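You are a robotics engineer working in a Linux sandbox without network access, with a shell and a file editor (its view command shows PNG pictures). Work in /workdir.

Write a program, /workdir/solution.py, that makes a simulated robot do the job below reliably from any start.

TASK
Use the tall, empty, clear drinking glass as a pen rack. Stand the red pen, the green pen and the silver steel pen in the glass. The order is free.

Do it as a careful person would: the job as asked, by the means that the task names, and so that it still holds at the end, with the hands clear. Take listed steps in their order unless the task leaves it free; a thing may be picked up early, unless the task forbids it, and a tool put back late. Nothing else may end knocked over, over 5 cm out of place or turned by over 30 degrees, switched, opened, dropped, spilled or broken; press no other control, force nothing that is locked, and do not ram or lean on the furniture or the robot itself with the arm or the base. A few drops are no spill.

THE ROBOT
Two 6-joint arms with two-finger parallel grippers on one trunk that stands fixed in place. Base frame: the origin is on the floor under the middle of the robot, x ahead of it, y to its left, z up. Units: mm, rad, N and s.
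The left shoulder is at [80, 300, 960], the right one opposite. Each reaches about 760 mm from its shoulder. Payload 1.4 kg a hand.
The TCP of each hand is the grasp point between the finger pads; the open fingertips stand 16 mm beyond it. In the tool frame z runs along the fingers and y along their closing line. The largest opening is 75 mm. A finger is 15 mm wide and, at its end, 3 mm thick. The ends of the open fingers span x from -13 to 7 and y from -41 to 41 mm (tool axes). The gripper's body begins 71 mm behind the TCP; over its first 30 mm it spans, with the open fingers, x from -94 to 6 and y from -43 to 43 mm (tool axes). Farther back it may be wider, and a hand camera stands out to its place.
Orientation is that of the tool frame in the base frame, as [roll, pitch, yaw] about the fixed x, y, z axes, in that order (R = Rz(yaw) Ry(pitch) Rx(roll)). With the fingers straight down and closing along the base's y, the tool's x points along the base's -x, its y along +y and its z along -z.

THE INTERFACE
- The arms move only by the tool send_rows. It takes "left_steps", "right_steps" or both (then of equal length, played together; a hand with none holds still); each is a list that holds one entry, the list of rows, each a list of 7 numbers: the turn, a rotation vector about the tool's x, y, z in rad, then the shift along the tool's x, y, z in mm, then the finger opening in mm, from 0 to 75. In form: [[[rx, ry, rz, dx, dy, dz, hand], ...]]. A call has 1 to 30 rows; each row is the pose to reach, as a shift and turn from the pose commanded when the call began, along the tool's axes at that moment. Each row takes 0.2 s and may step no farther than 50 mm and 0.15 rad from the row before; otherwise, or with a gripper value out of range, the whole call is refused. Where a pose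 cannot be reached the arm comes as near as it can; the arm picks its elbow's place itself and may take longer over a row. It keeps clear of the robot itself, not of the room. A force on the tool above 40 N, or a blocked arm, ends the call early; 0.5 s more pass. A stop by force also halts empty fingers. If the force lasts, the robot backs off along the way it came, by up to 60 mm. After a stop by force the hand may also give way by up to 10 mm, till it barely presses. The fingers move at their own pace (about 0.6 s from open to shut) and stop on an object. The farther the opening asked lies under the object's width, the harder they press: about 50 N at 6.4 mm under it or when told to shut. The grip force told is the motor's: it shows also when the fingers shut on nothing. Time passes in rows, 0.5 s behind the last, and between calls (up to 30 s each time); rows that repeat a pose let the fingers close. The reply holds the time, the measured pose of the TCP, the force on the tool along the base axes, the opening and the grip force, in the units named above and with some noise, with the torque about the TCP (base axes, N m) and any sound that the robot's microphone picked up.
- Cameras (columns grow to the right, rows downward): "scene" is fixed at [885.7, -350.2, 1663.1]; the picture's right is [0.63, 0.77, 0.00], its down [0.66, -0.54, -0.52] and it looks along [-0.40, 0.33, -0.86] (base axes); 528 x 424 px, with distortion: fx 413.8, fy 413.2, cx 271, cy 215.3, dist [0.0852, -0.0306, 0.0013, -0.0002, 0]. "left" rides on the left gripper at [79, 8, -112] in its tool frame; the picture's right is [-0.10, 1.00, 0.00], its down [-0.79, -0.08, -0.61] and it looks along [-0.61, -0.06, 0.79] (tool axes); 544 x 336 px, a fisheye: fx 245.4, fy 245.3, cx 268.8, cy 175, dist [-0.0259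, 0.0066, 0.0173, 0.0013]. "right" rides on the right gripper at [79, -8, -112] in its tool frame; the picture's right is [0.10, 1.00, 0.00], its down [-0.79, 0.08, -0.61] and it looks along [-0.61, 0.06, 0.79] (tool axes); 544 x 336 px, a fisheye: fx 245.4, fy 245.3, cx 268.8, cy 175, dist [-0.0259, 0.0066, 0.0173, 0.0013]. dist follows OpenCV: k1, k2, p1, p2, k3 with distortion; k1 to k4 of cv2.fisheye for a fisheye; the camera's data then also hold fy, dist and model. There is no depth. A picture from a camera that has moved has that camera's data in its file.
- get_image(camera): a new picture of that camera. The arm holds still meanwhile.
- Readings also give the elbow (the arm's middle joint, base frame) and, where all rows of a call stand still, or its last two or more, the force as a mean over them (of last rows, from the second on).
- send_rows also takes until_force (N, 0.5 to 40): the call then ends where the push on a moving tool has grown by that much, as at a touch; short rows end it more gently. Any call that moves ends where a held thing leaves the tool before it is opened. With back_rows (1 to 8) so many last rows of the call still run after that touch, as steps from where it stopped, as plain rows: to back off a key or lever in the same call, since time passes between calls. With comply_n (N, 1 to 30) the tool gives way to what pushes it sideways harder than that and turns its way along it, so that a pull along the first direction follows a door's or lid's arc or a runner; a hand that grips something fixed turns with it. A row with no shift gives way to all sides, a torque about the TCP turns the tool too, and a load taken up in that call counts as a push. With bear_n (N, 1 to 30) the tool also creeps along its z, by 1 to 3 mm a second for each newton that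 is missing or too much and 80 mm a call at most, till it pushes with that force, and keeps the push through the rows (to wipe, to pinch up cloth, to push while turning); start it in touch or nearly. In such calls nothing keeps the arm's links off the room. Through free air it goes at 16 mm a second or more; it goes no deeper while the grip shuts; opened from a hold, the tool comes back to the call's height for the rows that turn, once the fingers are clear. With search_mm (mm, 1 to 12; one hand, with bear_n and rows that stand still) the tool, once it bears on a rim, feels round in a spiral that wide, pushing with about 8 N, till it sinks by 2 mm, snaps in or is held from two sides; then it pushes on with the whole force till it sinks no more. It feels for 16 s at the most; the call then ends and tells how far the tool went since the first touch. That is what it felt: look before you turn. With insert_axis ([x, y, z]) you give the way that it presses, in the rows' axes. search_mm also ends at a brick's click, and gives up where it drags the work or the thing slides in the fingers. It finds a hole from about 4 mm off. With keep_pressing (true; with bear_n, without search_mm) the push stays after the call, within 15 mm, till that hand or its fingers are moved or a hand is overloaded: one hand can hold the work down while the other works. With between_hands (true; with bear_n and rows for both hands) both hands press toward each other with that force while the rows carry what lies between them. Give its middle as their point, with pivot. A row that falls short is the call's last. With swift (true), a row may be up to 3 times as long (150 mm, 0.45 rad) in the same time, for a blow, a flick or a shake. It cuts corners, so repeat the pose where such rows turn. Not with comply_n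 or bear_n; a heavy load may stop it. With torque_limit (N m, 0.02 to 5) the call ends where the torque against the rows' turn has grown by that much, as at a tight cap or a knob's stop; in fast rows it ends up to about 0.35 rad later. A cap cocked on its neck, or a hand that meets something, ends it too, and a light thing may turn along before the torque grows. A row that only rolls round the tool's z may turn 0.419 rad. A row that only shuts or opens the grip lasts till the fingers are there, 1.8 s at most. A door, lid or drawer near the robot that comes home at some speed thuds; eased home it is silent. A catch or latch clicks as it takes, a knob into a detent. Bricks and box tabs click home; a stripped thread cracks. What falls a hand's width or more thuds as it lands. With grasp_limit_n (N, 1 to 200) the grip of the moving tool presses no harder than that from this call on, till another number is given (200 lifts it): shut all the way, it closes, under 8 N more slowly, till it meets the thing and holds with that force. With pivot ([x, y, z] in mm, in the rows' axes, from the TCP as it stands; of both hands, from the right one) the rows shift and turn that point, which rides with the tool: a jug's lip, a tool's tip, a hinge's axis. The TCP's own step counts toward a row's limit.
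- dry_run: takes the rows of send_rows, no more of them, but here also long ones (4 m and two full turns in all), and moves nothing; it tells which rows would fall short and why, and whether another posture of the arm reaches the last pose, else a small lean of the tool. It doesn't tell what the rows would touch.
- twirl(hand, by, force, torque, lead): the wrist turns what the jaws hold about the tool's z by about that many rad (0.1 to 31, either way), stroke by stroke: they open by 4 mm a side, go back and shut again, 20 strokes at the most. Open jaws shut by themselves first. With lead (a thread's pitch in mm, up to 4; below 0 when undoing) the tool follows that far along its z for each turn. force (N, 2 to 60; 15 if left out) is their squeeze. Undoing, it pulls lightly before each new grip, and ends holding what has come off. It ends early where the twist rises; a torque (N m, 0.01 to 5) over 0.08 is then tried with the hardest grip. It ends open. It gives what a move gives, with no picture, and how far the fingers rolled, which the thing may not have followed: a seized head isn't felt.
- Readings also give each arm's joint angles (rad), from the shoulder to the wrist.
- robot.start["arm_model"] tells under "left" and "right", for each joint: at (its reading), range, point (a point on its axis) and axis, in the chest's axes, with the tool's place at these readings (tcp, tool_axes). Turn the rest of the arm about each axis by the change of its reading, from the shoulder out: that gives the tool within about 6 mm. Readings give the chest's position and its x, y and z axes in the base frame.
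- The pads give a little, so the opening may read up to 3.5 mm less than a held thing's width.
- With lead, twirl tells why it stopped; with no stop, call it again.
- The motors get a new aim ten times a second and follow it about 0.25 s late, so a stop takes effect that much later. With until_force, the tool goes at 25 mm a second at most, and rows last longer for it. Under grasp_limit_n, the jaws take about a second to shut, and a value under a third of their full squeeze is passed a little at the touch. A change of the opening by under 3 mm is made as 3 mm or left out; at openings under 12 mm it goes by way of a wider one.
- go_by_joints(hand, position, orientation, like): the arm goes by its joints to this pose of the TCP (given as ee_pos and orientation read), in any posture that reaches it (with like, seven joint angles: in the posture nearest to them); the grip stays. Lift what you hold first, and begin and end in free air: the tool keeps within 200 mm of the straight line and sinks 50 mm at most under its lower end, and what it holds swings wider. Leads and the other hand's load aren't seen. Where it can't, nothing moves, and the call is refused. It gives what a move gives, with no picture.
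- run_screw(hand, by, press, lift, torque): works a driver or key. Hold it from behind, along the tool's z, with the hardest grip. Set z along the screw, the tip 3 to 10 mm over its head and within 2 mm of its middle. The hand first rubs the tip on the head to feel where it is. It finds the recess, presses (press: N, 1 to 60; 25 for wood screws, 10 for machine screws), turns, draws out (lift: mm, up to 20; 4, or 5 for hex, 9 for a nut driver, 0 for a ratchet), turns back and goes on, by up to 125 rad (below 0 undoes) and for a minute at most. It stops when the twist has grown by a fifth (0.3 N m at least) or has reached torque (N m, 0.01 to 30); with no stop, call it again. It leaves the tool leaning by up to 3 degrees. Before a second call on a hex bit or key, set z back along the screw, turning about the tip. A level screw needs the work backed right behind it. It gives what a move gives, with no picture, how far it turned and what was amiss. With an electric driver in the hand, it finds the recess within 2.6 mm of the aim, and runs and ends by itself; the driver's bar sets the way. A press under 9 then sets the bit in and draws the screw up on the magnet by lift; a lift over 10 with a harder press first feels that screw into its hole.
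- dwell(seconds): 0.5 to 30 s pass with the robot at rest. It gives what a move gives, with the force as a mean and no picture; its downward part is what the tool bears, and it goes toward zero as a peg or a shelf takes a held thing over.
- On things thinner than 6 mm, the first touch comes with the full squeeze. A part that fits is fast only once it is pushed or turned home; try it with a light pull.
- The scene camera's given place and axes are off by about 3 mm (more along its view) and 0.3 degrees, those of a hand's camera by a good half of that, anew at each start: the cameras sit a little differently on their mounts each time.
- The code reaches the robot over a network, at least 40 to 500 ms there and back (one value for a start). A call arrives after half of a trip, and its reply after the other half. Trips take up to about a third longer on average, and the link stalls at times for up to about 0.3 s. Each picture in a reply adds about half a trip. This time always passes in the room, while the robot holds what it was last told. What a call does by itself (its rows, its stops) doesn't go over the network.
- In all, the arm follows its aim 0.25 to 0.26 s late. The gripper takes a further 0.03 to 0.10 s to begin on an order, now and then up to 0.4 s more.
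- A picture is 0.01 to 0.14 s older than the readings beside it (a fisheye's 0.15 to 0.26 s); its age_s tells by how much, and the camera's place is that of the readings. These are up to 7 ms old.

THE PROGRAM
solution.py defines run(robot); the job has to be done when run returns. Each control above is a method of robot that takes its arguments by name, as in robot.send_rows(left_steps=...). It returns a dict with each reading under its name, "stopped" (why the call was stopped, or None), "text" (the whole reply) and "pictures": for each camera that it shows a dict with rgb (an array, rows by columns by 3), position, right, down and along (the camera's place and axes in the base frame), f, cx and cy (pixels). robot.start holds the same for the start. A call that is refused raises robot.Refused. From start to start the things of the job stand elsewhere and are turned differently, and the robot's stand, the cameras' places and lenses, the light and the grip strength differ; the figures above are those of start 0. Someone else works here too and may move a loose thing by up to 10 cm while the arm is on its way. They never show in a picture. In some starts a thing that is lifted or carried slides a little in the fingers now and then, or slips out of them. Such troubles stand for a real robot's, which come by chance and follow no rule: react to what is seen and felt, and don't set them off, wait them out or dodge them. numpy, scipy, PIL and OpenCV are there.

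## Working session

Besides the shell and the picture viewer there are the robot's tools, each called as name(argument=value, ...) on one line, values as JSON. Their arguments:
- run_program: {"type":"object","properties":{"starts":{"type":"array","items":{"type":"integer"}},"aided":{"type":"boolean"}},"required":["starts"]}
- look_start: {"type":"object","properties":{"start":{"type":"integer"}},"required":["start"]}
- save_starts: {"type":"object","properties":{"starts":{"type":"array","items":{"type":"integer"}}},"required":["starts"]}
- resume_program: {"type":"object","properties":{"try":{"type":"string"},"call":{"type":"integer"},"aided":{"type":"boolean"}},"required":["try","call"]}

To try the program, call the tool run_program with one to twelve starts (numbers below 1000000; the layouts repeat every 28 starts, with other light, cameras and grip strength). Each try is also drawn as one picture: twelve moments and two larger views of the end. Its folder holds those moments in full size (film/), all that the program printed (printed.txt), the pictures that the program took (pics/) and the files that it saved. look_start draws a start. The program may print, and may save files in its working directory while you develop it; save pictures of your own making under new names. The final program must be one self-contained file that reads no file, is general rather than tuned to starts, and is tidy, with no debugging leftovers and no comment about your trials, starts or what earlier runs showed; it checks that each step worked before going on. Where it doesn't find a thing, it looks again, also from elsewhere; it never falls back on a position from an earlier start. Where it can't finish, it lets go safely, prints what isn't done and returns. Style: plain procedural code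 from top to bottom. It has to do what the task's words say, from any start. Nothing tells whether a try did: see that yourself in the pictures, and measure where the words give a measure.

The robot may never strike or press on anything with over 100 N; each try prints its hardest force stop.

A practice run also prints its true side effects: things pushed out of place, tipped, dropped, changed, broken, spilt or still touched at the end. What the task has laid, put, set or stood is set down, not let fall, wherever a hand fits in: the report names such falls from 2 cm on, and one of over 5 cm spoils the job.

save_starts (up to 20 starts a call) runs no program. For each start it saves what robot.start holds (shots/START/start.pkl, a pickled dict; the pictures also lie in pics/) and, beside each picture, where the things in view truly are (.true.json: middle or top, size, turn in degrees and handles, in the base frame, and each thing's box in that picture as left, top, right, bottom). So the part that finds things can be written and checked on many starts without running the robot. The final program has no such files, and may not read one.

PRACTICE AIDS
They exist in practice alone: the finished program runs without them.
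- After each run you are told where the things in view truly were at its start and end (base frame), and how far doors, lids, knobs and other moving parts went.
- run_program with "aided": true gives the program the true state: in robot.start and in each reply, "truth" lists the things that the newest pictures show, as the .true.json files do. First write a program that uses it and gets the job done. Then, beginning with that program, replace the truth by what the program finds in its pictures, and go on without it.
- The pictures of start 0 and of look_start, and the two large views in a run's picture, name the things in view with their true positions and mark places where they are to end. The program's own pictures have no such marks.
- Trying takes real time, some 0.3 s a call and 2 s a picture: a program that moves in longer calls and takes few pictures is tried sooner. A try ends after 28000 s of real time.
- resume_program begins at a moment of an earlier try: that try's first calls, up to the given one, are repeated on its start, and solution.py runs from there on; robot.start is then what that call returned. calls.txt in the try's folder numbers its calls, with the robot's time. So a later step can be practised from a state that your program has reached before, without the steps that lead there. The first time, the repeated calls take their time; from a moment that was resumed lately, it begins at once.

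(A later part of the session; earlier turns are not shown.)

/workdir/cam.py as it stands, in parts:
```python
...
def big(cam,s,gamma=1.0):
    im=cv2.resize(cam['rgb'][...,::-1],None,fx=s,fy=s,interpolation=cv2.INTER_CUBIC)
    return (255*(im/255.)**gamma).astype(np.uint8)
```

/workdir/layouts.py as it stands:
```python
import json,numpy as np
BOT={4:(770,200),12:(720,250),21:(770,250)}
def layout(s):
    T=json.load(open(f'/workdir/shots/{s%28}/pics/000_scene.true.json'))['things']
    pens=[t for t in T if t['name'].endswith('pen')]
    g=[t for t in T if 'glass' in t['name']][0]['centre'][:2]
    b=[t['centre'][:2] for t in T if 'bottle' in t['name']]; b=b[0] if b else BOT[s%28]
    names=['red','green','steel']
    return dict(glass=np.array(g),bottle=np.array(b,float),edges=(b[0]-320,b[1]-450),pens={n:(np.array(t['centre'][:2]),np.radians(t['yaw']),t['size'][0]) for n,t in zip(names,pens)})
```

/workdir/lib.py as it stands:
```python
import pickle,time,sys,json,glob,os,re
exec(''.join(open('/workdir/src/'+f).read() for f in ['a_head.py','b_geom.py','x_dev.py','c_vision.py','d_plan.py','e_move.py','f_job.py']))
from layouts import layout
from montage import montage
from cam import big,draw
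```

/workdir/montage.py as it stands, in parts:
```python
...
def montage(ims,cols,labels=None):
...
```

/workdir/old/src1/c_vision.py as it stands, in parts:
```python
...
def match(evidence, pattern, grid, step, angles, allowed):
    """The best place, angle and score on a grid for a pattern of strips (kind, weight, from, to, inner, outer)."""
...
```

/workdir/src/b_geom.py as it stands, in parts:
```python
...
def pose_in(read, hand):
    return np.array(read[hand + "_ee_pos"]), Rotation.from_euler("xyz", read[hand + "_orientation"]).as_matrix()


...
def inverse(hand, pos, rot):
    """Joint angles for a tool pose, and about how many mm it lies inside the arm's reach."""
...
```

View /workdir/tmp/m1.png

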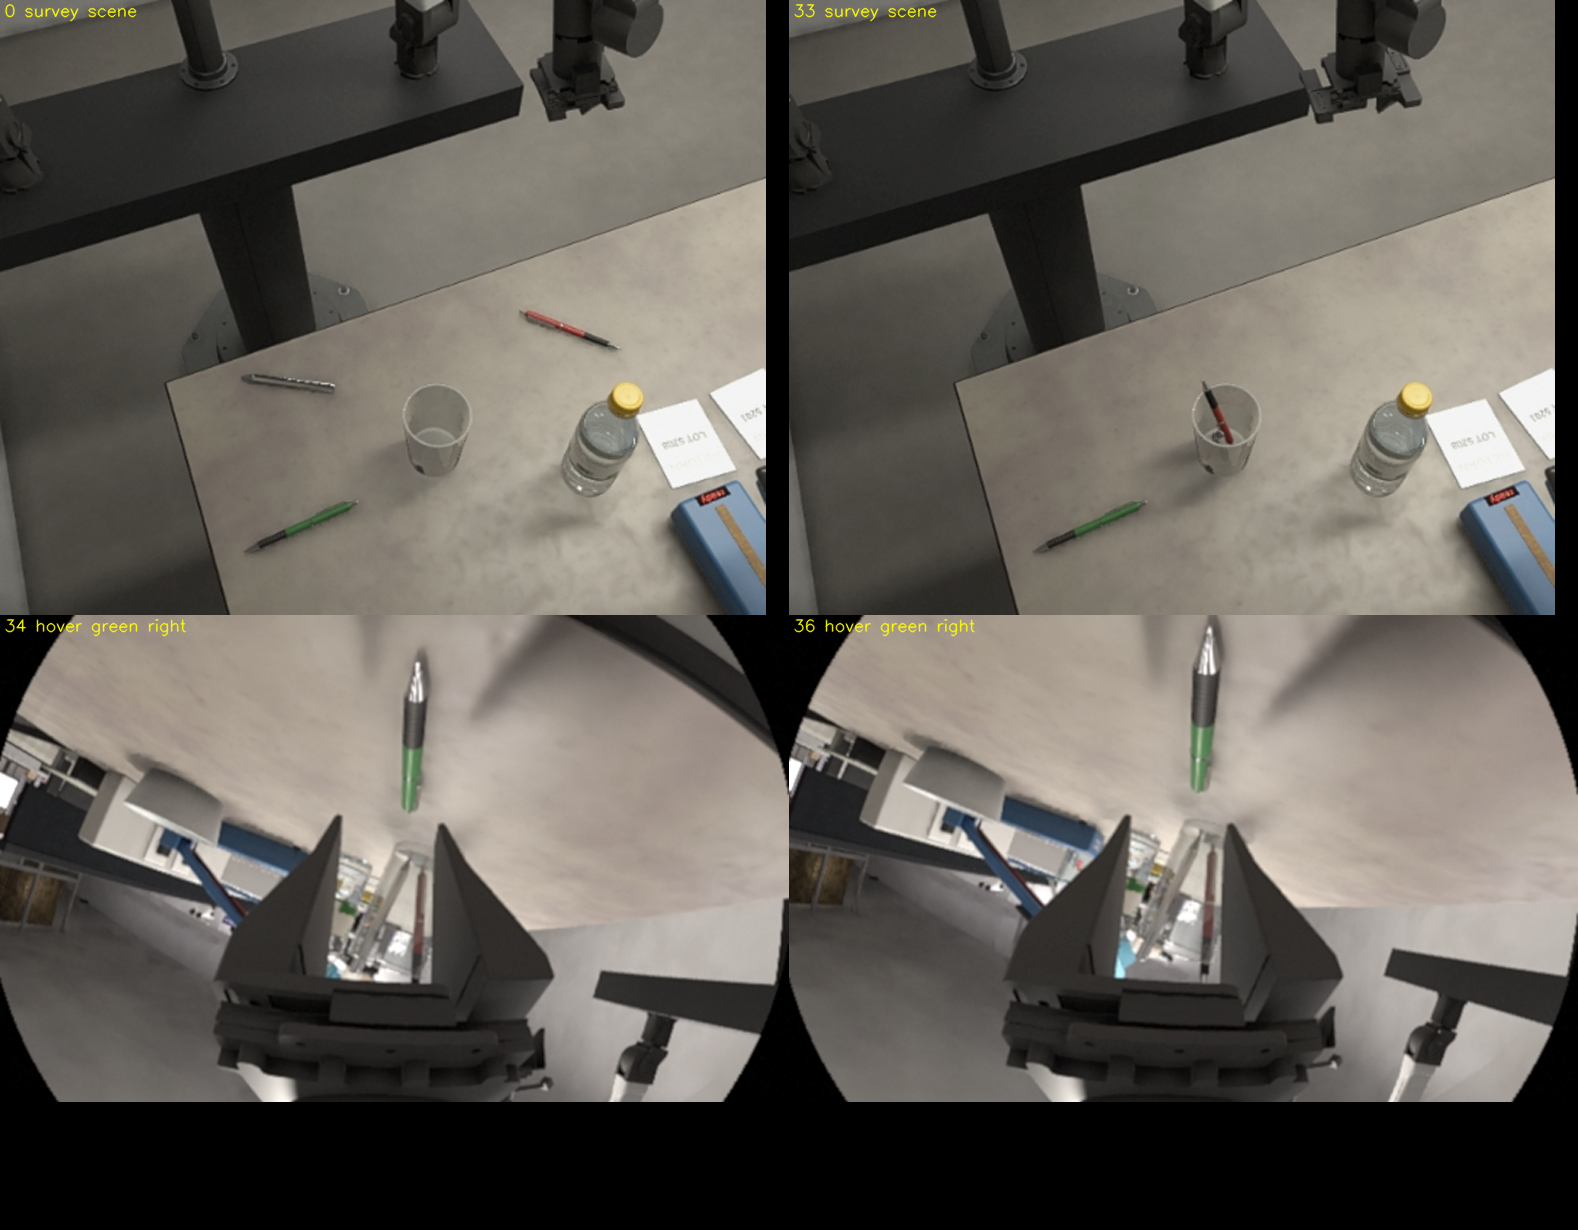

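```bash
cd /workdir && cat > tmp/ctx.py <<'EOF'
import sys,glob,re
# usage: ctx.py RUN_START pattern before [all]
a=sys.argv[1].split('_'); run=glob.glob(f'runs/{int(a[0]):03d}_start{a[1]}')[0]
import os
f=run+'/dev.txt' if os.path.exists(run+'/dev.txt') else run+'/printed.txt'
L=open(f).read().split('\n')
if len(sys.argv)<5: L=[l for l in L if not re.match(r'       [lr] t',l)]
i=[k for k,l in enumerate(L) if re.search(sys.argv[2],l)][0]
n=[int(v) for v in sys.argv[3].split(',')]+[0]
print('=====',run)
for l in L[max(0,i-n[0]):i+1+n[1]]: print(re.sub(r"array|'|(?<=\d)\.(?=[ ,\]])|  +(?=\S)",lambda m:' ' if m.group().startswith('  ') else '',l)[:190])
EOF
python tmp/ctx.py 12_60 'not under' 5; python tmp/ctx.py 12_64 'not under' 7;  python tmp/ctx.py 12_81 'not under' 7; python tmp/ctx.py 12_61 'too far' 9; python tmp/ctx.py 12_66 'too far' 9;  python tmp/ctx.py 12_69 'astride' 19; python tmp/ctx.py 12_69 'too far' 8; python tmp/ctx.py 12_81 'blocked' 8,3 all
```

```text
===== runs/012_start60
 steel {xy: ([543.5, -22.5]), yaw: 2.51, score: 0.81}
 {name: steel, hand: left, flip: 0.0, lean: -0.52, roll: 0.0, ahead: 62.0, fetch: True, cost: 39.33}
-- hover steel
 pic 1 left (pen, [581, 303, 785], 141, 0) (drink, [773, 58, 838], -38, 0) (pen, [660, -191, 785], 143, 0) (steel, [619, 22, 785], 147, 11)
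 hover {xy: ([542, -47]), yaw: 2.08, score: 0.21} [ -1.5 -24.5] -25.0
Starting afresh: the steel pen is not under the hand
===== runs/012_start64
 green {xy: ([ 696.5, -200 ]), yaw: 2.41, score: 0.68}
 {name: red, hand: right, flip: 0.0, lean: 0.26, roll: 0.0, ahead: 116.0, fetch: False, cost: 26.02}
-- watch
 pic 20 left (pen, [500, -53, 784], 91, 54) (drink, [754, -45, 838], -112, 0) (pen, [701, -202, 785], 137, 0) (steel, [753, -48, 844], 25, 118)
-- hover red
 pic 21 right (pen, [557, -24, 786], 88, 90) (drink, [754, -45, 838], -112, 0) (pen, [701, -202, 785], 137, 0) (steel, [753, -48, 844], 25, 118)
 hover {xy: ([550.5, -12.5]), yaw: 1.8, score: 0.29} [52 39] 14.0
Starting afresh: the red pen is not under the hand
===== runs/012_start81
 green {xy: ([ 638.5, -120 ]), yaw: 2.58, score: 0.76}
 {name: red, hand: left, flip: 0.0, lean: 0.52, roll: 0.0, ahead: 116.0, fetch: False, cost: 21.24}
-- watch
 pic 14 right (pen, [579, 195, 785], -65, 0) (drink, [624, 63, 838], -99, 0) (pen, [651, -118, 785], 148, 0) (steel, [639, 74, 850], -143, 76)
-- hover red
 pic 15 left (pen, [668, 189, 785], -62, 179) (drink, [624, 63, 838], -99, 0) (pen, [651, -118, 785], 148, 0) (steel, [639, 74, 850], -143, 76)
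 hover {xy: ([516.5, 236.5]), yaw: 5.03, score: 0.09} [-52 41] -7.0
Starting afresh: the red pen is not under the hand
===== runs/012_start61
 pic 14 right (pen, [469, 255, 785], 54, 0) (drink, [699, -49, 838], 155, 0) (pen, [672, -205, 785], -14, 0) (steel, [708, -48, 851], 96, 90)
-- hover red
 pic 15 left (pen, [469, 255, 785], 54, 0) (drink, [699, -49, 838], 155, 0) (pen, [672, -205, 785], -14, 0) (steel, [708, -48, 851], 96, 90)
 hover {xy: ([462.5, 258 ]), yaw: 0.98, score: 0.73} [-2.5 6.5] 4.0
 close {xy: ([463.17, 257.56]), yaw: 0.99, score: 0.99} [ 0.67 -0.44] 1.0 -41.2
-- touch red
 pic 16 left (pen, [469, 255, 785], 54, 0) (drink, [699, -49, 838], 155, 0) (pen, [672, -205, 785], -14, 0) (steel, [708, -48, 851], 96, 90)
 close {xy: ([436.8 , 225.76]), yaw: 0.96, score: 0.72} [-3.93 2.75] -2.0 -26.8
 miss -27.15 7.26 -2.0 True 3.78
Starting afresh: the red pen lies too far from where it was seen
===== runs/012_start66
 green {xy: ([519.5, -93.5]), yaw: 3.02, score: 0.77}
 steel {xy: ([447.5, 41 ]), yaw: 5.04, score: 0.65}
 {name: steel, hand: right, flip: 3.14, lean: 0.17, roll: 0.0, ahead: 103.0, fetch: False, cost: 3.56}
-- watch
 pic 1 left (pen, [582, 175, 785], 75, 0) (drink, [667, 16, 838], 95, 0) (pen, [529, -82, 785], 172, 0) (steel, [449, 53, 785], -69, 0)
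-- hover steel
 pic 2 right (pen, [582, 175, 785], 75, 0) (drink, [667, 16, 838], 95, 0) (pen, [529, -82, 785], 172, 0) (steel, [500, 83, 785], -67, 0)
 hover {xy: ([403, -14]), yaw: 4.66, score: 0.51} [-44.5 -55 ] -22.0
 close {xy: ([401.41, -13.83]), yaw: 4.61, score: 0.98} [-1.59 0.17] -3.0 -29.2
Starting afresh: the steel pen lies too far from where it was seen
===== runs/012_start69
 {name: steel, hand: left, flip: 3.14, lean: 0.09, roll: 0.0, ahead: 103.0, fetch: False, cost: 7.82}
-- watch
 pic 1 right (pen, [514, 93, 785], 85, 0) (drink, [592, 106, 838], -91, 0) (pen, [608, -134, 785], 16, 0) (steel, [425, 107, 785], 102, 0)
-- hover steel
 pic 2 left (pen, [514, 93, 785], 85, 0) (drink, [592, 106, 838], -91, 0) (pen, [608, -134, 785], 16, 0) (steel, [425, 107, 785], 102, 0)
 hover {xy: ([407.5, 85 ]), yaw: 4.56, score: 0.52} [-21.5 -9.5] -20.0
 close {xy: ([404.32, 85.33]), yaw: 4.61, score: 0.95} [-3.18 0.33] 3.0 17.2
-- touch steel
 pic 3 left (pen, [514, 93, 785], 85, 0) (drink, [592, 106, 838], -91, 0) (pen, [608, -134, 785], 16, 0) (steel, [425, 107, 785], 102, 0)
 close {xy: ([406.12, 102.44]), yaw: 4.63, score: 0.98} [0 0] 1.0 -18.8
 miss -17.27 -0.0 1.0 True 0.42
-- touch steel
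 pic 4 left (pen, [514, 93, 785], 85, 0) (drink, [592, 106, 838], -91, 0) (pen, [608, -134, 785], 16, 0) (steel, [425, 107, 785], 102, 0)
 close {xy: ([406.07, 83.57]), yaw: 4.63, score: 1.0} [ 1.59 -0.14] 0.0 -14.0
 miss -13.05 -0.87 0.0 True 0.72
-- touch steel
 pic 5 left (pen, [514, 93, 785], 85, 0) (drink, [592, 106, 838], -91, 0) (pen, [608, -134, 785], 16, 0) (steel, [425, 107, 785], 102, 0)
 close {xy: ([404.85, 69.63]), yaw: 4.63, score: 0.99} [0 0] 0.0 -18.0
 miss -16.87 -0.08 0.0 True 0.12
Starting afresh: the fingers do not get astride the steel pen
===== runs/012_start69
-- touch steel
 pic 9 left (pen, [514, 93, 785], 85, 0) (drink, [592, 106, 838], -91, 0) (pen, [608, -134, 785], 16, 0) (steel, [425, 107, 785], 102, 0)
 close {xy: ([395.61, 141.14]), yaw: 4.64, score: 0.85} [-19.15 1.34] -12.0 -24.4
 miss -24.39 -10.24 -12.0 True 2.86
-- touch steel
 pic 10 left (pen, [514, 93, 785], 85, 0) (drink, [592, 106, 838], -91, 0) (pen, [608, -134, 785], 16, 0) (steel, [425, 107, 785], 102, 0)
 close {xy: ([393.33, 165.83]), yaw: 4.63, score: 0.98} [-3.98 0.35] -1.0 -27.6
 miss -27.37 -3.35 -1.0 True 2.56
Starting afresh: the steel pen lies too far from where it was seen
===== runs/012_start81
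-- shut green
 r t 262.1 2 [ 0 0 -0] [ 2.3 1.4 -0.5] at [616.4, -81.3, 802.0] F [4.1, 4.0, 5.6] open 25.6 0.1  
 r t 263.3 2 [-0 -0 0] [ 1.7 2 -0.2] at [618.1, -79.3, 801.8] F [4.1, 4.1, 5.1] open 15.5 0.0  
 r t 264.5 2 [ 0 -0 -0] [ 0 0.1 -0.4] at [618.1, -79.2, 801.4] F [-5.6, -1.0, 3.9] open 8.3 52.9  
 r t 265.6 2 [ 0 0 20] [-1.1 -3.6 -4.4] at [617.0, -82.8, 817.0] F [1.0, 1.2, 0.7] open 8.3 53.0  
 r t 266.9 3 [-7 8.2 26.9] [-1.4 -4.4 -8.6] at [608.6, -79.0, 835.3] F [-13.1, -8.0, -0.2] open 8.3 53.1  
 r t 267.8 1 [-0.1 3.5 8.2] [2.4 1.9 6.2] at [610.9, -73.6, 849.7] F [-10.0, -6.7, 0.4] open 8.3 52.7  
-- lay green
 r t 271.0 8 [-174 -11.3 -8.9] [ -2.7 1.3 -12.5] at [434.2, -83.6, 828.3] F [1.5, 1.0, 1.7] open 8.3 53.2 stopped in row 8 (right hand): the arm was blocked; the commanded pose is now the me
Starting afresh: the right hand was stopped: stopped in row 8 (right hand): the arm was blocked; the commanded pose is now the measured one
-- lay green
 r t 274.0 2 [ 3.1 -0.4 12.9] [ -5.2 -3.6 -10 ] at [431.7, -88.5, 830.8] F [2.4, 2.1, -1.6] open 8.3 53.1  
```

```bash
cd /workdir && python tmp/ctx.py 12_57 'held up' 42 all | cut -c1-140; python tmp/ctx.py 12_56 'slipped' 12,3 all; python tmp/ctx.py 12_64 'slipped' 14,5 all
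```

```text
===== runs/012_start57
 l t 48.8 1 [-1.3 0.8 -6 ] [ 0.4 -2 5.8] at [445.3, 67.4, 799.1] F [6.2, -5.0, 6.2] open 40.0 0.0  
 l t 49.8 1 [-0.7 1.7 -6 ] [ 1.2 -0.2 5.6] at [445.8, 68.9, 798.7] F [5.9, -5.4, 8.0] open 40.0 0.1  
 pic 4 left (pen, [491, 247, 785], -158, 0) (drink, [702, 122, 838], 25, 0) (pen, [581, -13, 785], -162, 0) (steel, [457, 70, 785], -55, 11)
 close {xy: ([423.31, 105.04]), yaw: 5.31, score: 0.76} [0.66 0.45] 1.0 -5.2
 miss -3.26 -0.6 1.0 True -1.33
-- shut steel
 l t 51.7 2 [0 0 0] [-4.4 -2.6 -1 ] at [441.4, 66.3, 797.7] F [3.3, -3.4, 8.7] open 25.9 0.1  
 l t 52.9 2 [0 0 0] [-2.2 -1.4 -0.3] at [439.2, 64.9, 797.4] F [0.0, -2.5, 6.4] open 16.0 0.8  
 l t 54.3 2 [-0 -0 0] [-0.9 -0.4 -0.2] at [438.3, 64.5, 797.2] F [-0.3, -1.7, 8.0] open 11.0 54.6  
 l t 55.5 2 [ 0 -0 20] [ -0.8 3.9 -18 ] at [437.5, 68.4, 799.2] F [-3.4, 0.9, 0.8] open 11.0 54.5  
 l t 57.1 4 [-0.2 -3.9 44 ] [ -0.9 3.8 -12.8] at [436.4, 68.3, 830.4] F [1.3, -1.0, -1.8] open 11.0 55.9  
 l t 58.3 2 [ 0.9 -3.8 12.8] [2 1.3 2.8] at [439.3, 65.8, 846.0] F [-1.2, 1.6, -2.1] open 11.0 54.9  
-- lifted
 pic 5 scene (pen, [491, 247, 785], -158, 0) (drink, [702, 122, 838], 25, 0) (pen, [581, -13, 785], -162, 0) (steel, [451, 66, 832], -49, 2)
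 glass [0 0] 0.7 [0 0] 0.7
-- above steel
 [ 0.97 -0.26] 7.87 9.44
 l t 64.0 21 [271.5 61.7 203.7] [-4 -5.6 13.1] at [706.8, 121.9, 1062.8] F [-10.4, 2.2, -2.4] open 11.0 55.4  
 l t 65.1 2 [ 4 5.6 -13.1] [0.3 1.9 5.8] at [711.1, 129.4, 1055.5] F [-2.1, 0.1, 0.3] open 11.0 55.1  
 pic 6 scene (pen, [491, 247, 785], -158, 0) (drink, [702, 122, 838], 25, 0) (pen, [581, -13, 785], -162, 0) (steel, [730, 128, 1050], 10, 7
 glass [0 0] 0.68 [0 0] 0.68
 pic 7 right (pen, [491, 247, 785], -158, 0) (drink, [702, 122, 838], 25, 0) (pen, [581, -13, 785], -162, 0) (steel, [730, 128, 1050], 10, 7
 true offset [13.98 7.77 33.73]
 centre [10.08 10.67 69.49] 0.41
 l t 68.1 6 [-10.1 -10.7 -69.5] [ 0.3 3.2 -1.2] at [701.3, 121.9, 984.8] F [0.7, -0.2, 1.9] open 11.0 55.1  
 pic 8 scene (pen, [491, 247, 785], -158, 0) (drink, [702, 122, 838], 25, 0) (pen, [581, -13, 785], -162, 0) (steel, [721, 124, 979], 9, 74)
 glass [0 0] 0.64 [0 0] 0.64
 pic 9 right (pen, [491, 247, 785], -158, 0) (drink, [702, 122, 838], 25, 0) (pen, [581, -13, 785], -162, 0) (steel, [721, 124, 979], 9, 74)
 true offset [ 0.85 3.46 -0.2 ]
 centre [ 0.67 6.77 -1.41] 0.08
-- second steel
 r t 71.5 8 [-103.8 138.2 6.7] [-0.2 -1.3 -1.2] at [367.6, 46.8, 1120.4] F [1.3, 0.5, -0.2] open 75.1 0.0  
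 r t 72.7 2 [0 0 0] [ 0.1 0.1 -0.1] at [367.7, 46.9, 1120.3] F [-1.6, -3.6, -3.0] open 75.1 0.1  
 pic 10 right (pen, [491, 247, 785], -158, 0) (drink, [702, 122, 838], 25, 0) (pen, [581, -13, 785], -162, 0) (steel, [721, 123, 978], 7, 74
-- bottom steel
 l t 79.1 2 [ -0.3 -4.4 -20 ] [1.5 1.4 1.2] at [702.4, 118.4, 965.0] F [0.7, -0.1, 1.5] open 11.0 54.5  
 l t 80.3 2 [ -2.6 -1.9 -20 ] [-0.1 -0.2 -1 ] at [699.7, 116.3, 944.0] F [-0.4, 0.6, 2.1] open 10.8 55.1  
 l t 81.5 2 [ -2.2 -0.1 -20 ] [-0.2 -1.5 0.6] at [697.3, 114.7, 924.6] F [-0.7, 0.8, 2.2] open 10.8 54.9  
 l t 82.7 2 [ -2.2 1.4 -20 ] [ 1 -0 4.3] at [696.1, 116.1, 908.9] F [-3.4, 0.5, 3.4] open 10.8 54.8  
 l t 83.8 2 [ -2.6 0.8 -16.8] [ 4 -2.9 16.5] at [697.5, 114.0, 908.6] F [-2.3, 0.5, 3.6] open 11.0 55.2  
 l t 85.0 2 [ 0 0 12] [ 0.2 1.3 -10.9] at [697.7, 115.3, 909.7] F [-3.0, 0.5, 0.7] open 11.0 55.3  
 height 54.55 7.87
Once more: the steel pen is held up in the glass
===== runs/012_start56
 l t 21.3 1 [ 0 0 -6] [-0.3 0.4 0.3] at [542.2, 18.8, 804.1] F [-4.7, 3.0, 3.2] open 39.9 0.1  
 l t 22.1 1 [ 0 -0 -6] [ 0.1 -0.4 5.9] at [542.3, 18.4, 804.0] F [7.8, -6.2, 5.6] open 39.8 0.0  
 l t 22.9 1 [ 0 0 -6] [-0.3 -0.1 5.5] at [542.0, 18.3, 803.5] F [5.7, -4.4, 6.7] open 39.8 0.0  
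 pic 2 left (pen, [527, 192, 785], -155, 0) (drink, [778, -168, 838], -108, 0) (pen, [643, -191, 785], 86, 0) (steel, [537, 32, 785], 17, 0)
 close {xy: ([547.54, 26.11]), yaw: 3.44, score: 0.93} [-1.4 4.59] 0.0 8.4
 miss 7.13 -5.82 0.0 True -5.2
-- shut steel
 l t 24.4 2 [0 0 0] [ 1.5 -2.3 -0.6] at [543.5, 16.0, 802.9] F [1.4, -1.9, 6.2] open 25.6 0.0  
 l t 25.6 2 [-0 0 0] [ 1 -1 -0.2] at [544.5, 15.0, 802.7] F [3.9, -3.5, 5.0] open 15.6 0.0  
 l t 26.8 2 [ 0 0 -0] [ 0.3 -0.4 0 ] at [544.8, 14.6, 802.7] F [-3.9, 2.6, 4.2] open 8.5 50.5  
 l t 27.8 2 [ 0 0 20] [ -3.8 3.1 -16.9] at [541.0, 17.7, 805.8] F [-11.4, 7.1, -0.9] open 8.5 49.7  
 l t 29.6 4 [-3.7 -3.6 41 ] [ 0.2 3.4 -7.5] at [537.5, 17.5, 839.3] F [7.0, -4.2, 0.3] open 0.0 38.5 stopped in row 4 (left hand): the held thing left the tool; the commanded pose is now the
Starting afresh: the pen has slipped out of the left hand
 l t 36.2 21 [-227.4 382.5 120.7] [-0.3 -1.3 0.9] at [309.7, 398.7, 960.9] F [3.8, -0.6, 2.4] open 0.0 38.4  
-- survey
 pic 3 scene (pen, [527, 192, 785], -155, 0) (drink, [778, -168, 838], -108, 0) (pen, [643, -191, 785], 86, 0) (steel, [532, 41, 785], 11, 0)
===== runs/012_start64
 miss 0.84 -1.05 1.0 True 1.55
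-- shut red
 r t 248.5 2 [-0 0 -0] [-2.9 0.1 -1.2] at [551.9, -73.6, 796.4] F [2.1, -0.6, 5.8] open 26.5 0.2  
 r t 249.9 2 [ 0 -0 0] [ 0.4 -0.2 -0.6] at [552.3, -73.8, 795.8] F [-1.4, -2.6, 5.5] open 16.5 0.3  
 r t 251.2 2 [0 0 0] [3.4 1 0.1] at [555.7, -72.8, 795.9] F [-0.3, -1.4, 4.5] open 10.2 56.4  
 r t 252.2 2 [ 0 0 20] [ -2.2 -0.7 -19.4] at [553.5, -73.5, 796.5] F [-4.9, -2.2, -0.1] open 10.0 57.0  
 r t 253.7 4 [ 0.9 -3.2 44.8] [-5.2 0.4 -9.5] at [549.2, -76.3, 831.8] F [-0.3, -0.5, -1.9] open 10.0 57.7  
 r t 254.5 1 [ 5.2 -0.4 9.5] [1.4 0.4 6.7] at [555.8, -76.3, 848.0] F [-4.0, -0.8, -2.2] open 10.8 0.0  
-- lifted
 pic 26 scene (pen, [560, -27, 785], 88, 21) (drink, [754, -45, 838], -112, 0) (pen, [701, -202, 785], 137, 0) (steel, [753, -48, 844], 25, 118)
 glass [0 0] 0.66 [0 0] 0.66
-- above red
 [-0.17 -0.99] 2.57 21.1
 r t 256.1 30 [178.2 1.8 217.7] [-177.5 -1.9 -217.4] at [556.5, -76.4, 848.3] F [3.3, 1.8, 1.0] open 0.0 39.5 stopped in row 1 (right hand): the held thing left the tool; the commanded pose 
Once more: the pen has slipped out of the right hand
Starting afresh: the pen has slipped out of the right hand
 l t 262.1 18 [-251.4 300 -109.1] [ 3.7 -1.7 -1.2] at [313.7, 398.3, 958.8] F [4.3, -0.1, 1.9] open 75.0 0.1  
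 r t 267.5 23 [-246.3 -323.6 112 ] [2.9 0.5 0.4] at [312.9, -399.5, 960.4] F [2.6, -0.1, 0.3] open 0.0 39.5  
-- survey
 pic 27 scene (pen, [560, -27, 785], 88, 18) (drink, [754, -45, 838], -112, 0) (pen, [701, -202, 785], 137, 0) (steel, [753, -48, 844], 25, 118)
```

```bash
cd /workdir && export OMP_NUM_THREADS=1 && cat > tmp/multi.py <<'EOF'
import sys,pickle,glob; sys.path.insert(0,'.')
from cam import *; from montage import montage
ims=[];lab=[]; cols=int(sys.argv[1])
for a in sys.argv[2:]:
    r,idx=a.split(':'); r=r.split('_'); L=pickle.load(open(f'runs/{int(r[0]):03d}_start{r[1]}/log.pkl','rb'))
    for i in map(int,idx.split(',')):
        ims.append(big(L[i]['cam'],min(1.45,3/cols),0.85)); lab.append(f"{r[1]}/{i} {L[i]['tag']} {L[i]['camera']}")
cv2.imwrite('tmp/m1.png',montage(ims,cols,lab))
EOF
python tmp/multi.py 3 12_66:2 12_69:2,3,8 12_61:15,16 12_57:2,3,4; python tmp/ctx.py 12_57 'shut' 16;  python tmp/ctx.py 12_81 'blocked' 0,14 all | cut -c1-140; grep -B12 'blocked' runs/012_start81/calls.txt | tail -2 | cut -c1-600
```

```text
===== runs/012_start57
 steel {xy: ([466.5, 148.5]), yaw: 5.22, score: 0.69}
 {name: steel, hand: left, flip: 3.14, lean: 0.0, roll: -0.07, ahead: 103.0, fetch: False, cost: 12.54}
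-- watch
 pic 1 right (pen, [491, 247, 785], -158, 0) (drink, [702, 122, 838], 25, 0) (pen, [581, -13, 785], -162, 0) (steel, [467, 145, 785], -57, 0)
-- hover steel
 pic 2 left (pen, [491, 247, 785], -158, 0) (drink, [702, 122, 838], 25, 0) (pen, [581, -13, 785], -162, 0) (steel, [457, 70, 785], -55, 11)
 hover {xy: ([417.5, 119.5]), yaw: 5.39, score: 0.41} [-49 -29] 10.0
 close {xy: ([416.22, 118.54]), yaw: 5.36, score: 0.69} [-1.28 -0.96] -2.0 -2.8
-- touch steel
 pic 3 left (pen, [491, 247, 785], -158, 0) (drink, [702, 122, 838], 25, 0) (pen, [581, -13, 785], -162, 0) (steel, [457, 70, 785], -55, 11)
 close {xy: ([415.89, 114.99]), yaw: 5.29, score: 0.67} [-2.01 -1.31] -4.0 -12.4
 miss -11.45 4.02 -4.0 True -0.23
-- touch steel
 pic 4 left (pen, [491, 247, 785], -158, 0) (drink, [702, 122, 838], 25, 0) (pen, [581, -13, 785], -162, 0) (steel, [457, 70, 785], -55, 11)
 close {xy: ([423.31, 105.04]), yaw: 5.31, score: 0.76} [0.66 0.45] 1.0 -5.2
 miss -3.26 -0.6 1.0 True -1.33
-- shut steel
===== runs/012_start81
 r t 271.0 8 [-174 -11.3 -8.9] [ -2.7 1.3 -12.5] at [434.2, -83.6, 828.3] F [1.5, 1.0, 1.7] open 8.3 53.2 stopped in row 8 (right hand): the
Starting afresh: the right hand was stopped: stopped in row 8 (right hand): the arm was blocked; the commanded pose is now the measured one
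-- lay green
 r t 274.0 2 [ 3.1 -0.4 12.9] [ -5.2 -3.6 -10 ] at [431.7, -88.5, 830.8] F [2.4, 2.1, -1.6] open 8.3 53.1  
 r t 274.9 1 [5.2 3.6 5 ] [0.6 0.6 4.1] at [437.5, -84.3, 839.9] F [-3.6, -4.9, -1.7] open 8.3 53.1  
 r t 275.9 2 [ 4 -4.9 -20 ] [3.5 4.5 9.2] at [445.0, -84.7, 829.1] F [-0.5, 0.2, 1.9] open 8.3 52.9  
 r t 276.9 2 [ -1.2 -4.6 -11.1] [-0.5 0.4 -0.9] at [443.3, -88.9, 817.1] F [-0.5, 1.0, 0.9] open 8.3 52.9  
 r t 277.7 1 [-0 -1.6 -6 ] [-0.2 -0.7 -0.5] at [443.1, -91.2, 810.6] F [-4.0, -2.7, 1.8] open 8.3 53.2  
 r t 278.6 1 [ 0 0 -6] [-0.2 -0 0.5] at [442.9, -91.2, 805.1] F [0.4, -0.9, 1.2] open 8.3 53.4  
 r t 279.4 1 [ 0 0 -6] [ 0.2 0.3 -0.2] at [443.1, -90.9, 798.9] F [-0.5, 0.4, 1.8] open 8.3 53.0  
 r t 280.2 1 [ 0 0 -6] [0.3 0.4 3.2] at [443.4, -90.5, 796.1] F [-1.3, -0.3, 3.0] open 8.3 53.3  
 r t 281.0 1 [ 0 0 -6] [ 0.3 -0.3 5.5] at [443.7, -90.8, 795.6] F [-0.2, 1.2, 5.3] open 8.3 52.9  
 r t 281.9 1 [ 0 0 -6] [-0.2 -0 5.7] at [443.5, -90.8, 795.3] F [-2.2, 1.6, 8.4] open 8.3 53.3  
 r t 283.1 2 [ 0 0 -0] [-5.3 -5.5 0.1] at [438.2, -96.3, 795.4] F [-5.2, -1.2, 8.3] open 25.9 0.1  
 r t 284.1 2 [ 0 0 20] [ -0.1 -0.1 -18.3] at [438.1, -96.4, 797.1] F [-1.6, 0.7, 1.1] open 26.2 0.1  
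```

View /workdir/tmp/m1.png

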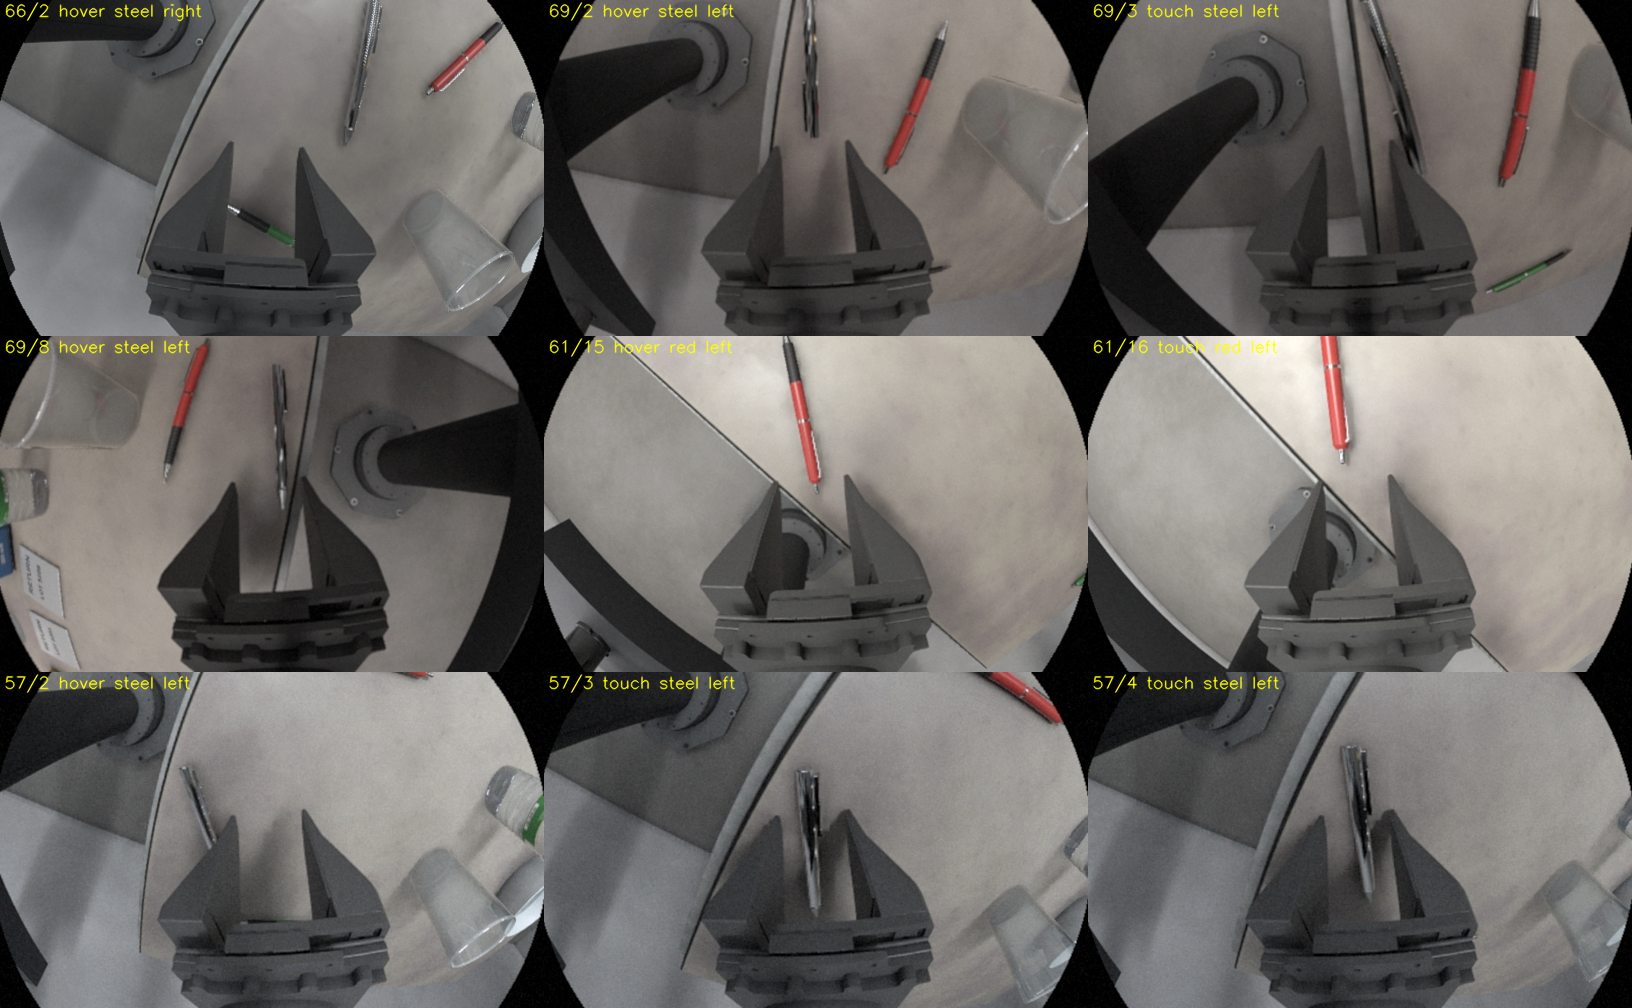

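```bash
cd /workdir && export OMP_NUM_THREADS=1 && grep -nE ' 27[0-4]\.' runs/012_start81/calls.txt | cut -c1-400; python - <<'EOF'
import sys; sys.path.insert(0,'/workdir')
from lib import *
L=pickle.load(open('runs/012_start81/log.pkl','rb'))
e=[e for e in L if e['tag']=='touch green'][0]; pos,rot=pose_in(e['read'],'right'); print(pos,e['read']['right_joint angles'],inverse('right',pos,rot))
EOF
grep -h 'hover {' runs/012_*/printed.txt | sed 's/.*score.: //' | tr -d '}[]' | awk '{printf "%s %s %s %s | ", $1,$2,$3,$4} NR%8==0{print ""}'; grep -h -A1 'hover green' runs/012_start81/printed.txt | head -2;  grep "'name': 'green'" runs/012_start81/printed.txt
```

```text
187:187 271.0 s send_rows
188:188 272.6 s dwell
189:189 274.0 s send_rows
190:190 274.9 s send_rows
[614.1 -82.7 802.5] [0.483, 1.248, 0.0, 0.641, 0.831, 2.169, 0.897] (array([0.48, 1.25, 0.64, 0.83, 0.6 , 0.9 ]), np.float64(10.207789031657342))
0.59 12. -11.5 -4.0 | 0.63 -10.5 -12. 0.0 | 0.6 -3.5 -18. -2.0 | 0.63 5. -8.5 4.0 | 0.71 31.5 -5. 0.0 | 0.75 4.5 -5. -3.0 | 0.78 7.5 -1. -1.0 | 0.41 -49. -29. 10.0 | 
0.5 -2.5 -1. 8.0 | 0.7 5.5 -7.5 -4.0 | 0.72 26. 10.5 -1.0 | 0.71 1.5 -20. -1.0 | 0.21 -1.5 -24.5 -25.0 | 0.64 -10.5 13. 2.0 | 0.64 -5. 0. 3.0 | 0.7 -7. 7. 2.0 | 
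0.76 -5. 7.5 1.0 | 0.7 13. 4. 3.0 | 0.74 -4. 6.5 1.0 | 0.57 -9. 3. -2.0 | 0.73 -2.5 6.5 4.0 | 0.73 6.5 -0.5 6.0 | 0.74 2.5 1. -3.0 | 0.72 -1. -1.5 -2.0 | 
0.53 4.5 14.5 -3.0 | 0.67 -6.5 0. 0.0 | 0.61 -7. 13. 4.0 | 0.56 2.5 1. 4.0 | 0.71 -4. -1.5 -3.0 | 0.71 -4. -2. -1.0 | 0.74 5. -3.5 -2.0 | 0.29 52. 39. 14.0 | 
0.7 2.5 -3.5 -3.0 | 0.79 2.5 -5. -1.0 | 0.67 -2.5 -2.5 -2.0 | 0.73 -1. -7. -3.0 | 0.51 -44.5 -55. -22.0 | 0.73 12.5 2.5 -1.0 | 0.71 5. 6.5 6.0 | 0.76 13.5 9. -6.0 | 
0.71 11.5 4.5 -7.0 | 0.62 -3.5 0.5 -2.0 | 0.72 0. -7.5 1.0 | 0.68 -11. -2. 5.0 | 0.59 1.5 3.5 3.0 | 0.59 3.5 5. 3.0 | 0.59 1.5 3.5 4.0 | 0.59 3.5 3.5 2.0 | 
0.52 -21.5 -9.5 -20.0 | 0.57 -7.5 2.5 -3.0 | 0.49 2.5 3.5 -2.0 | 0.76 -5. -8.5 -2.0 | 0.74 0.5 -3.5 0.0 | 0.66 -7. -1. -5.0 | 0.74 -8.5 -1.5 1.0 | 0.6 2.5 0. 3.0 | 
0.6 -1. -2.5 2.0 | 0.68 1. -2.5 1.0 | 0.66 -28.5 31.5 -4.0 | 0.66 6.5 -16. -3.0 | 0.73 17.5 -16.5 2.0 | 0.7 11.5 -11.5 -1.0 | 0.79 8.5 -0.5 -1.0 | 0.68 9. -12.5 -3.0 | 
0.63 14.5 10. -1.0 | 0.09 -52. 41. -7.0 | 0.73 9. 2. -1.0 | 0.72 6.5 3.5 2.0 | 0.71 34. 2.5 0.0 | 0.7 6.5 16. 1.0 | -- hover green
       r t 250.1 19 [ 272.4  310.1 -116.8] [ 2.4 -6.3  6.2] at [587.5, -92.9, 847.0] F [1.5, 0.3, 0.8] open 40.0 0.1  
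   {'name': 'green', 'hand': 'right', 'flip': 0.0, 'lean': -0.7, 'roll': 0.0, 'ahead': 28.0, 'fetch': True, 'cost': 12.75}
   {'name': 'green', 'hand': 'right', 'flip': 3.14, 'lean': 0.26, 'roll': 0.0, 'ahead': 116.0, 'fetch': False, 'cost': 4.45}
```

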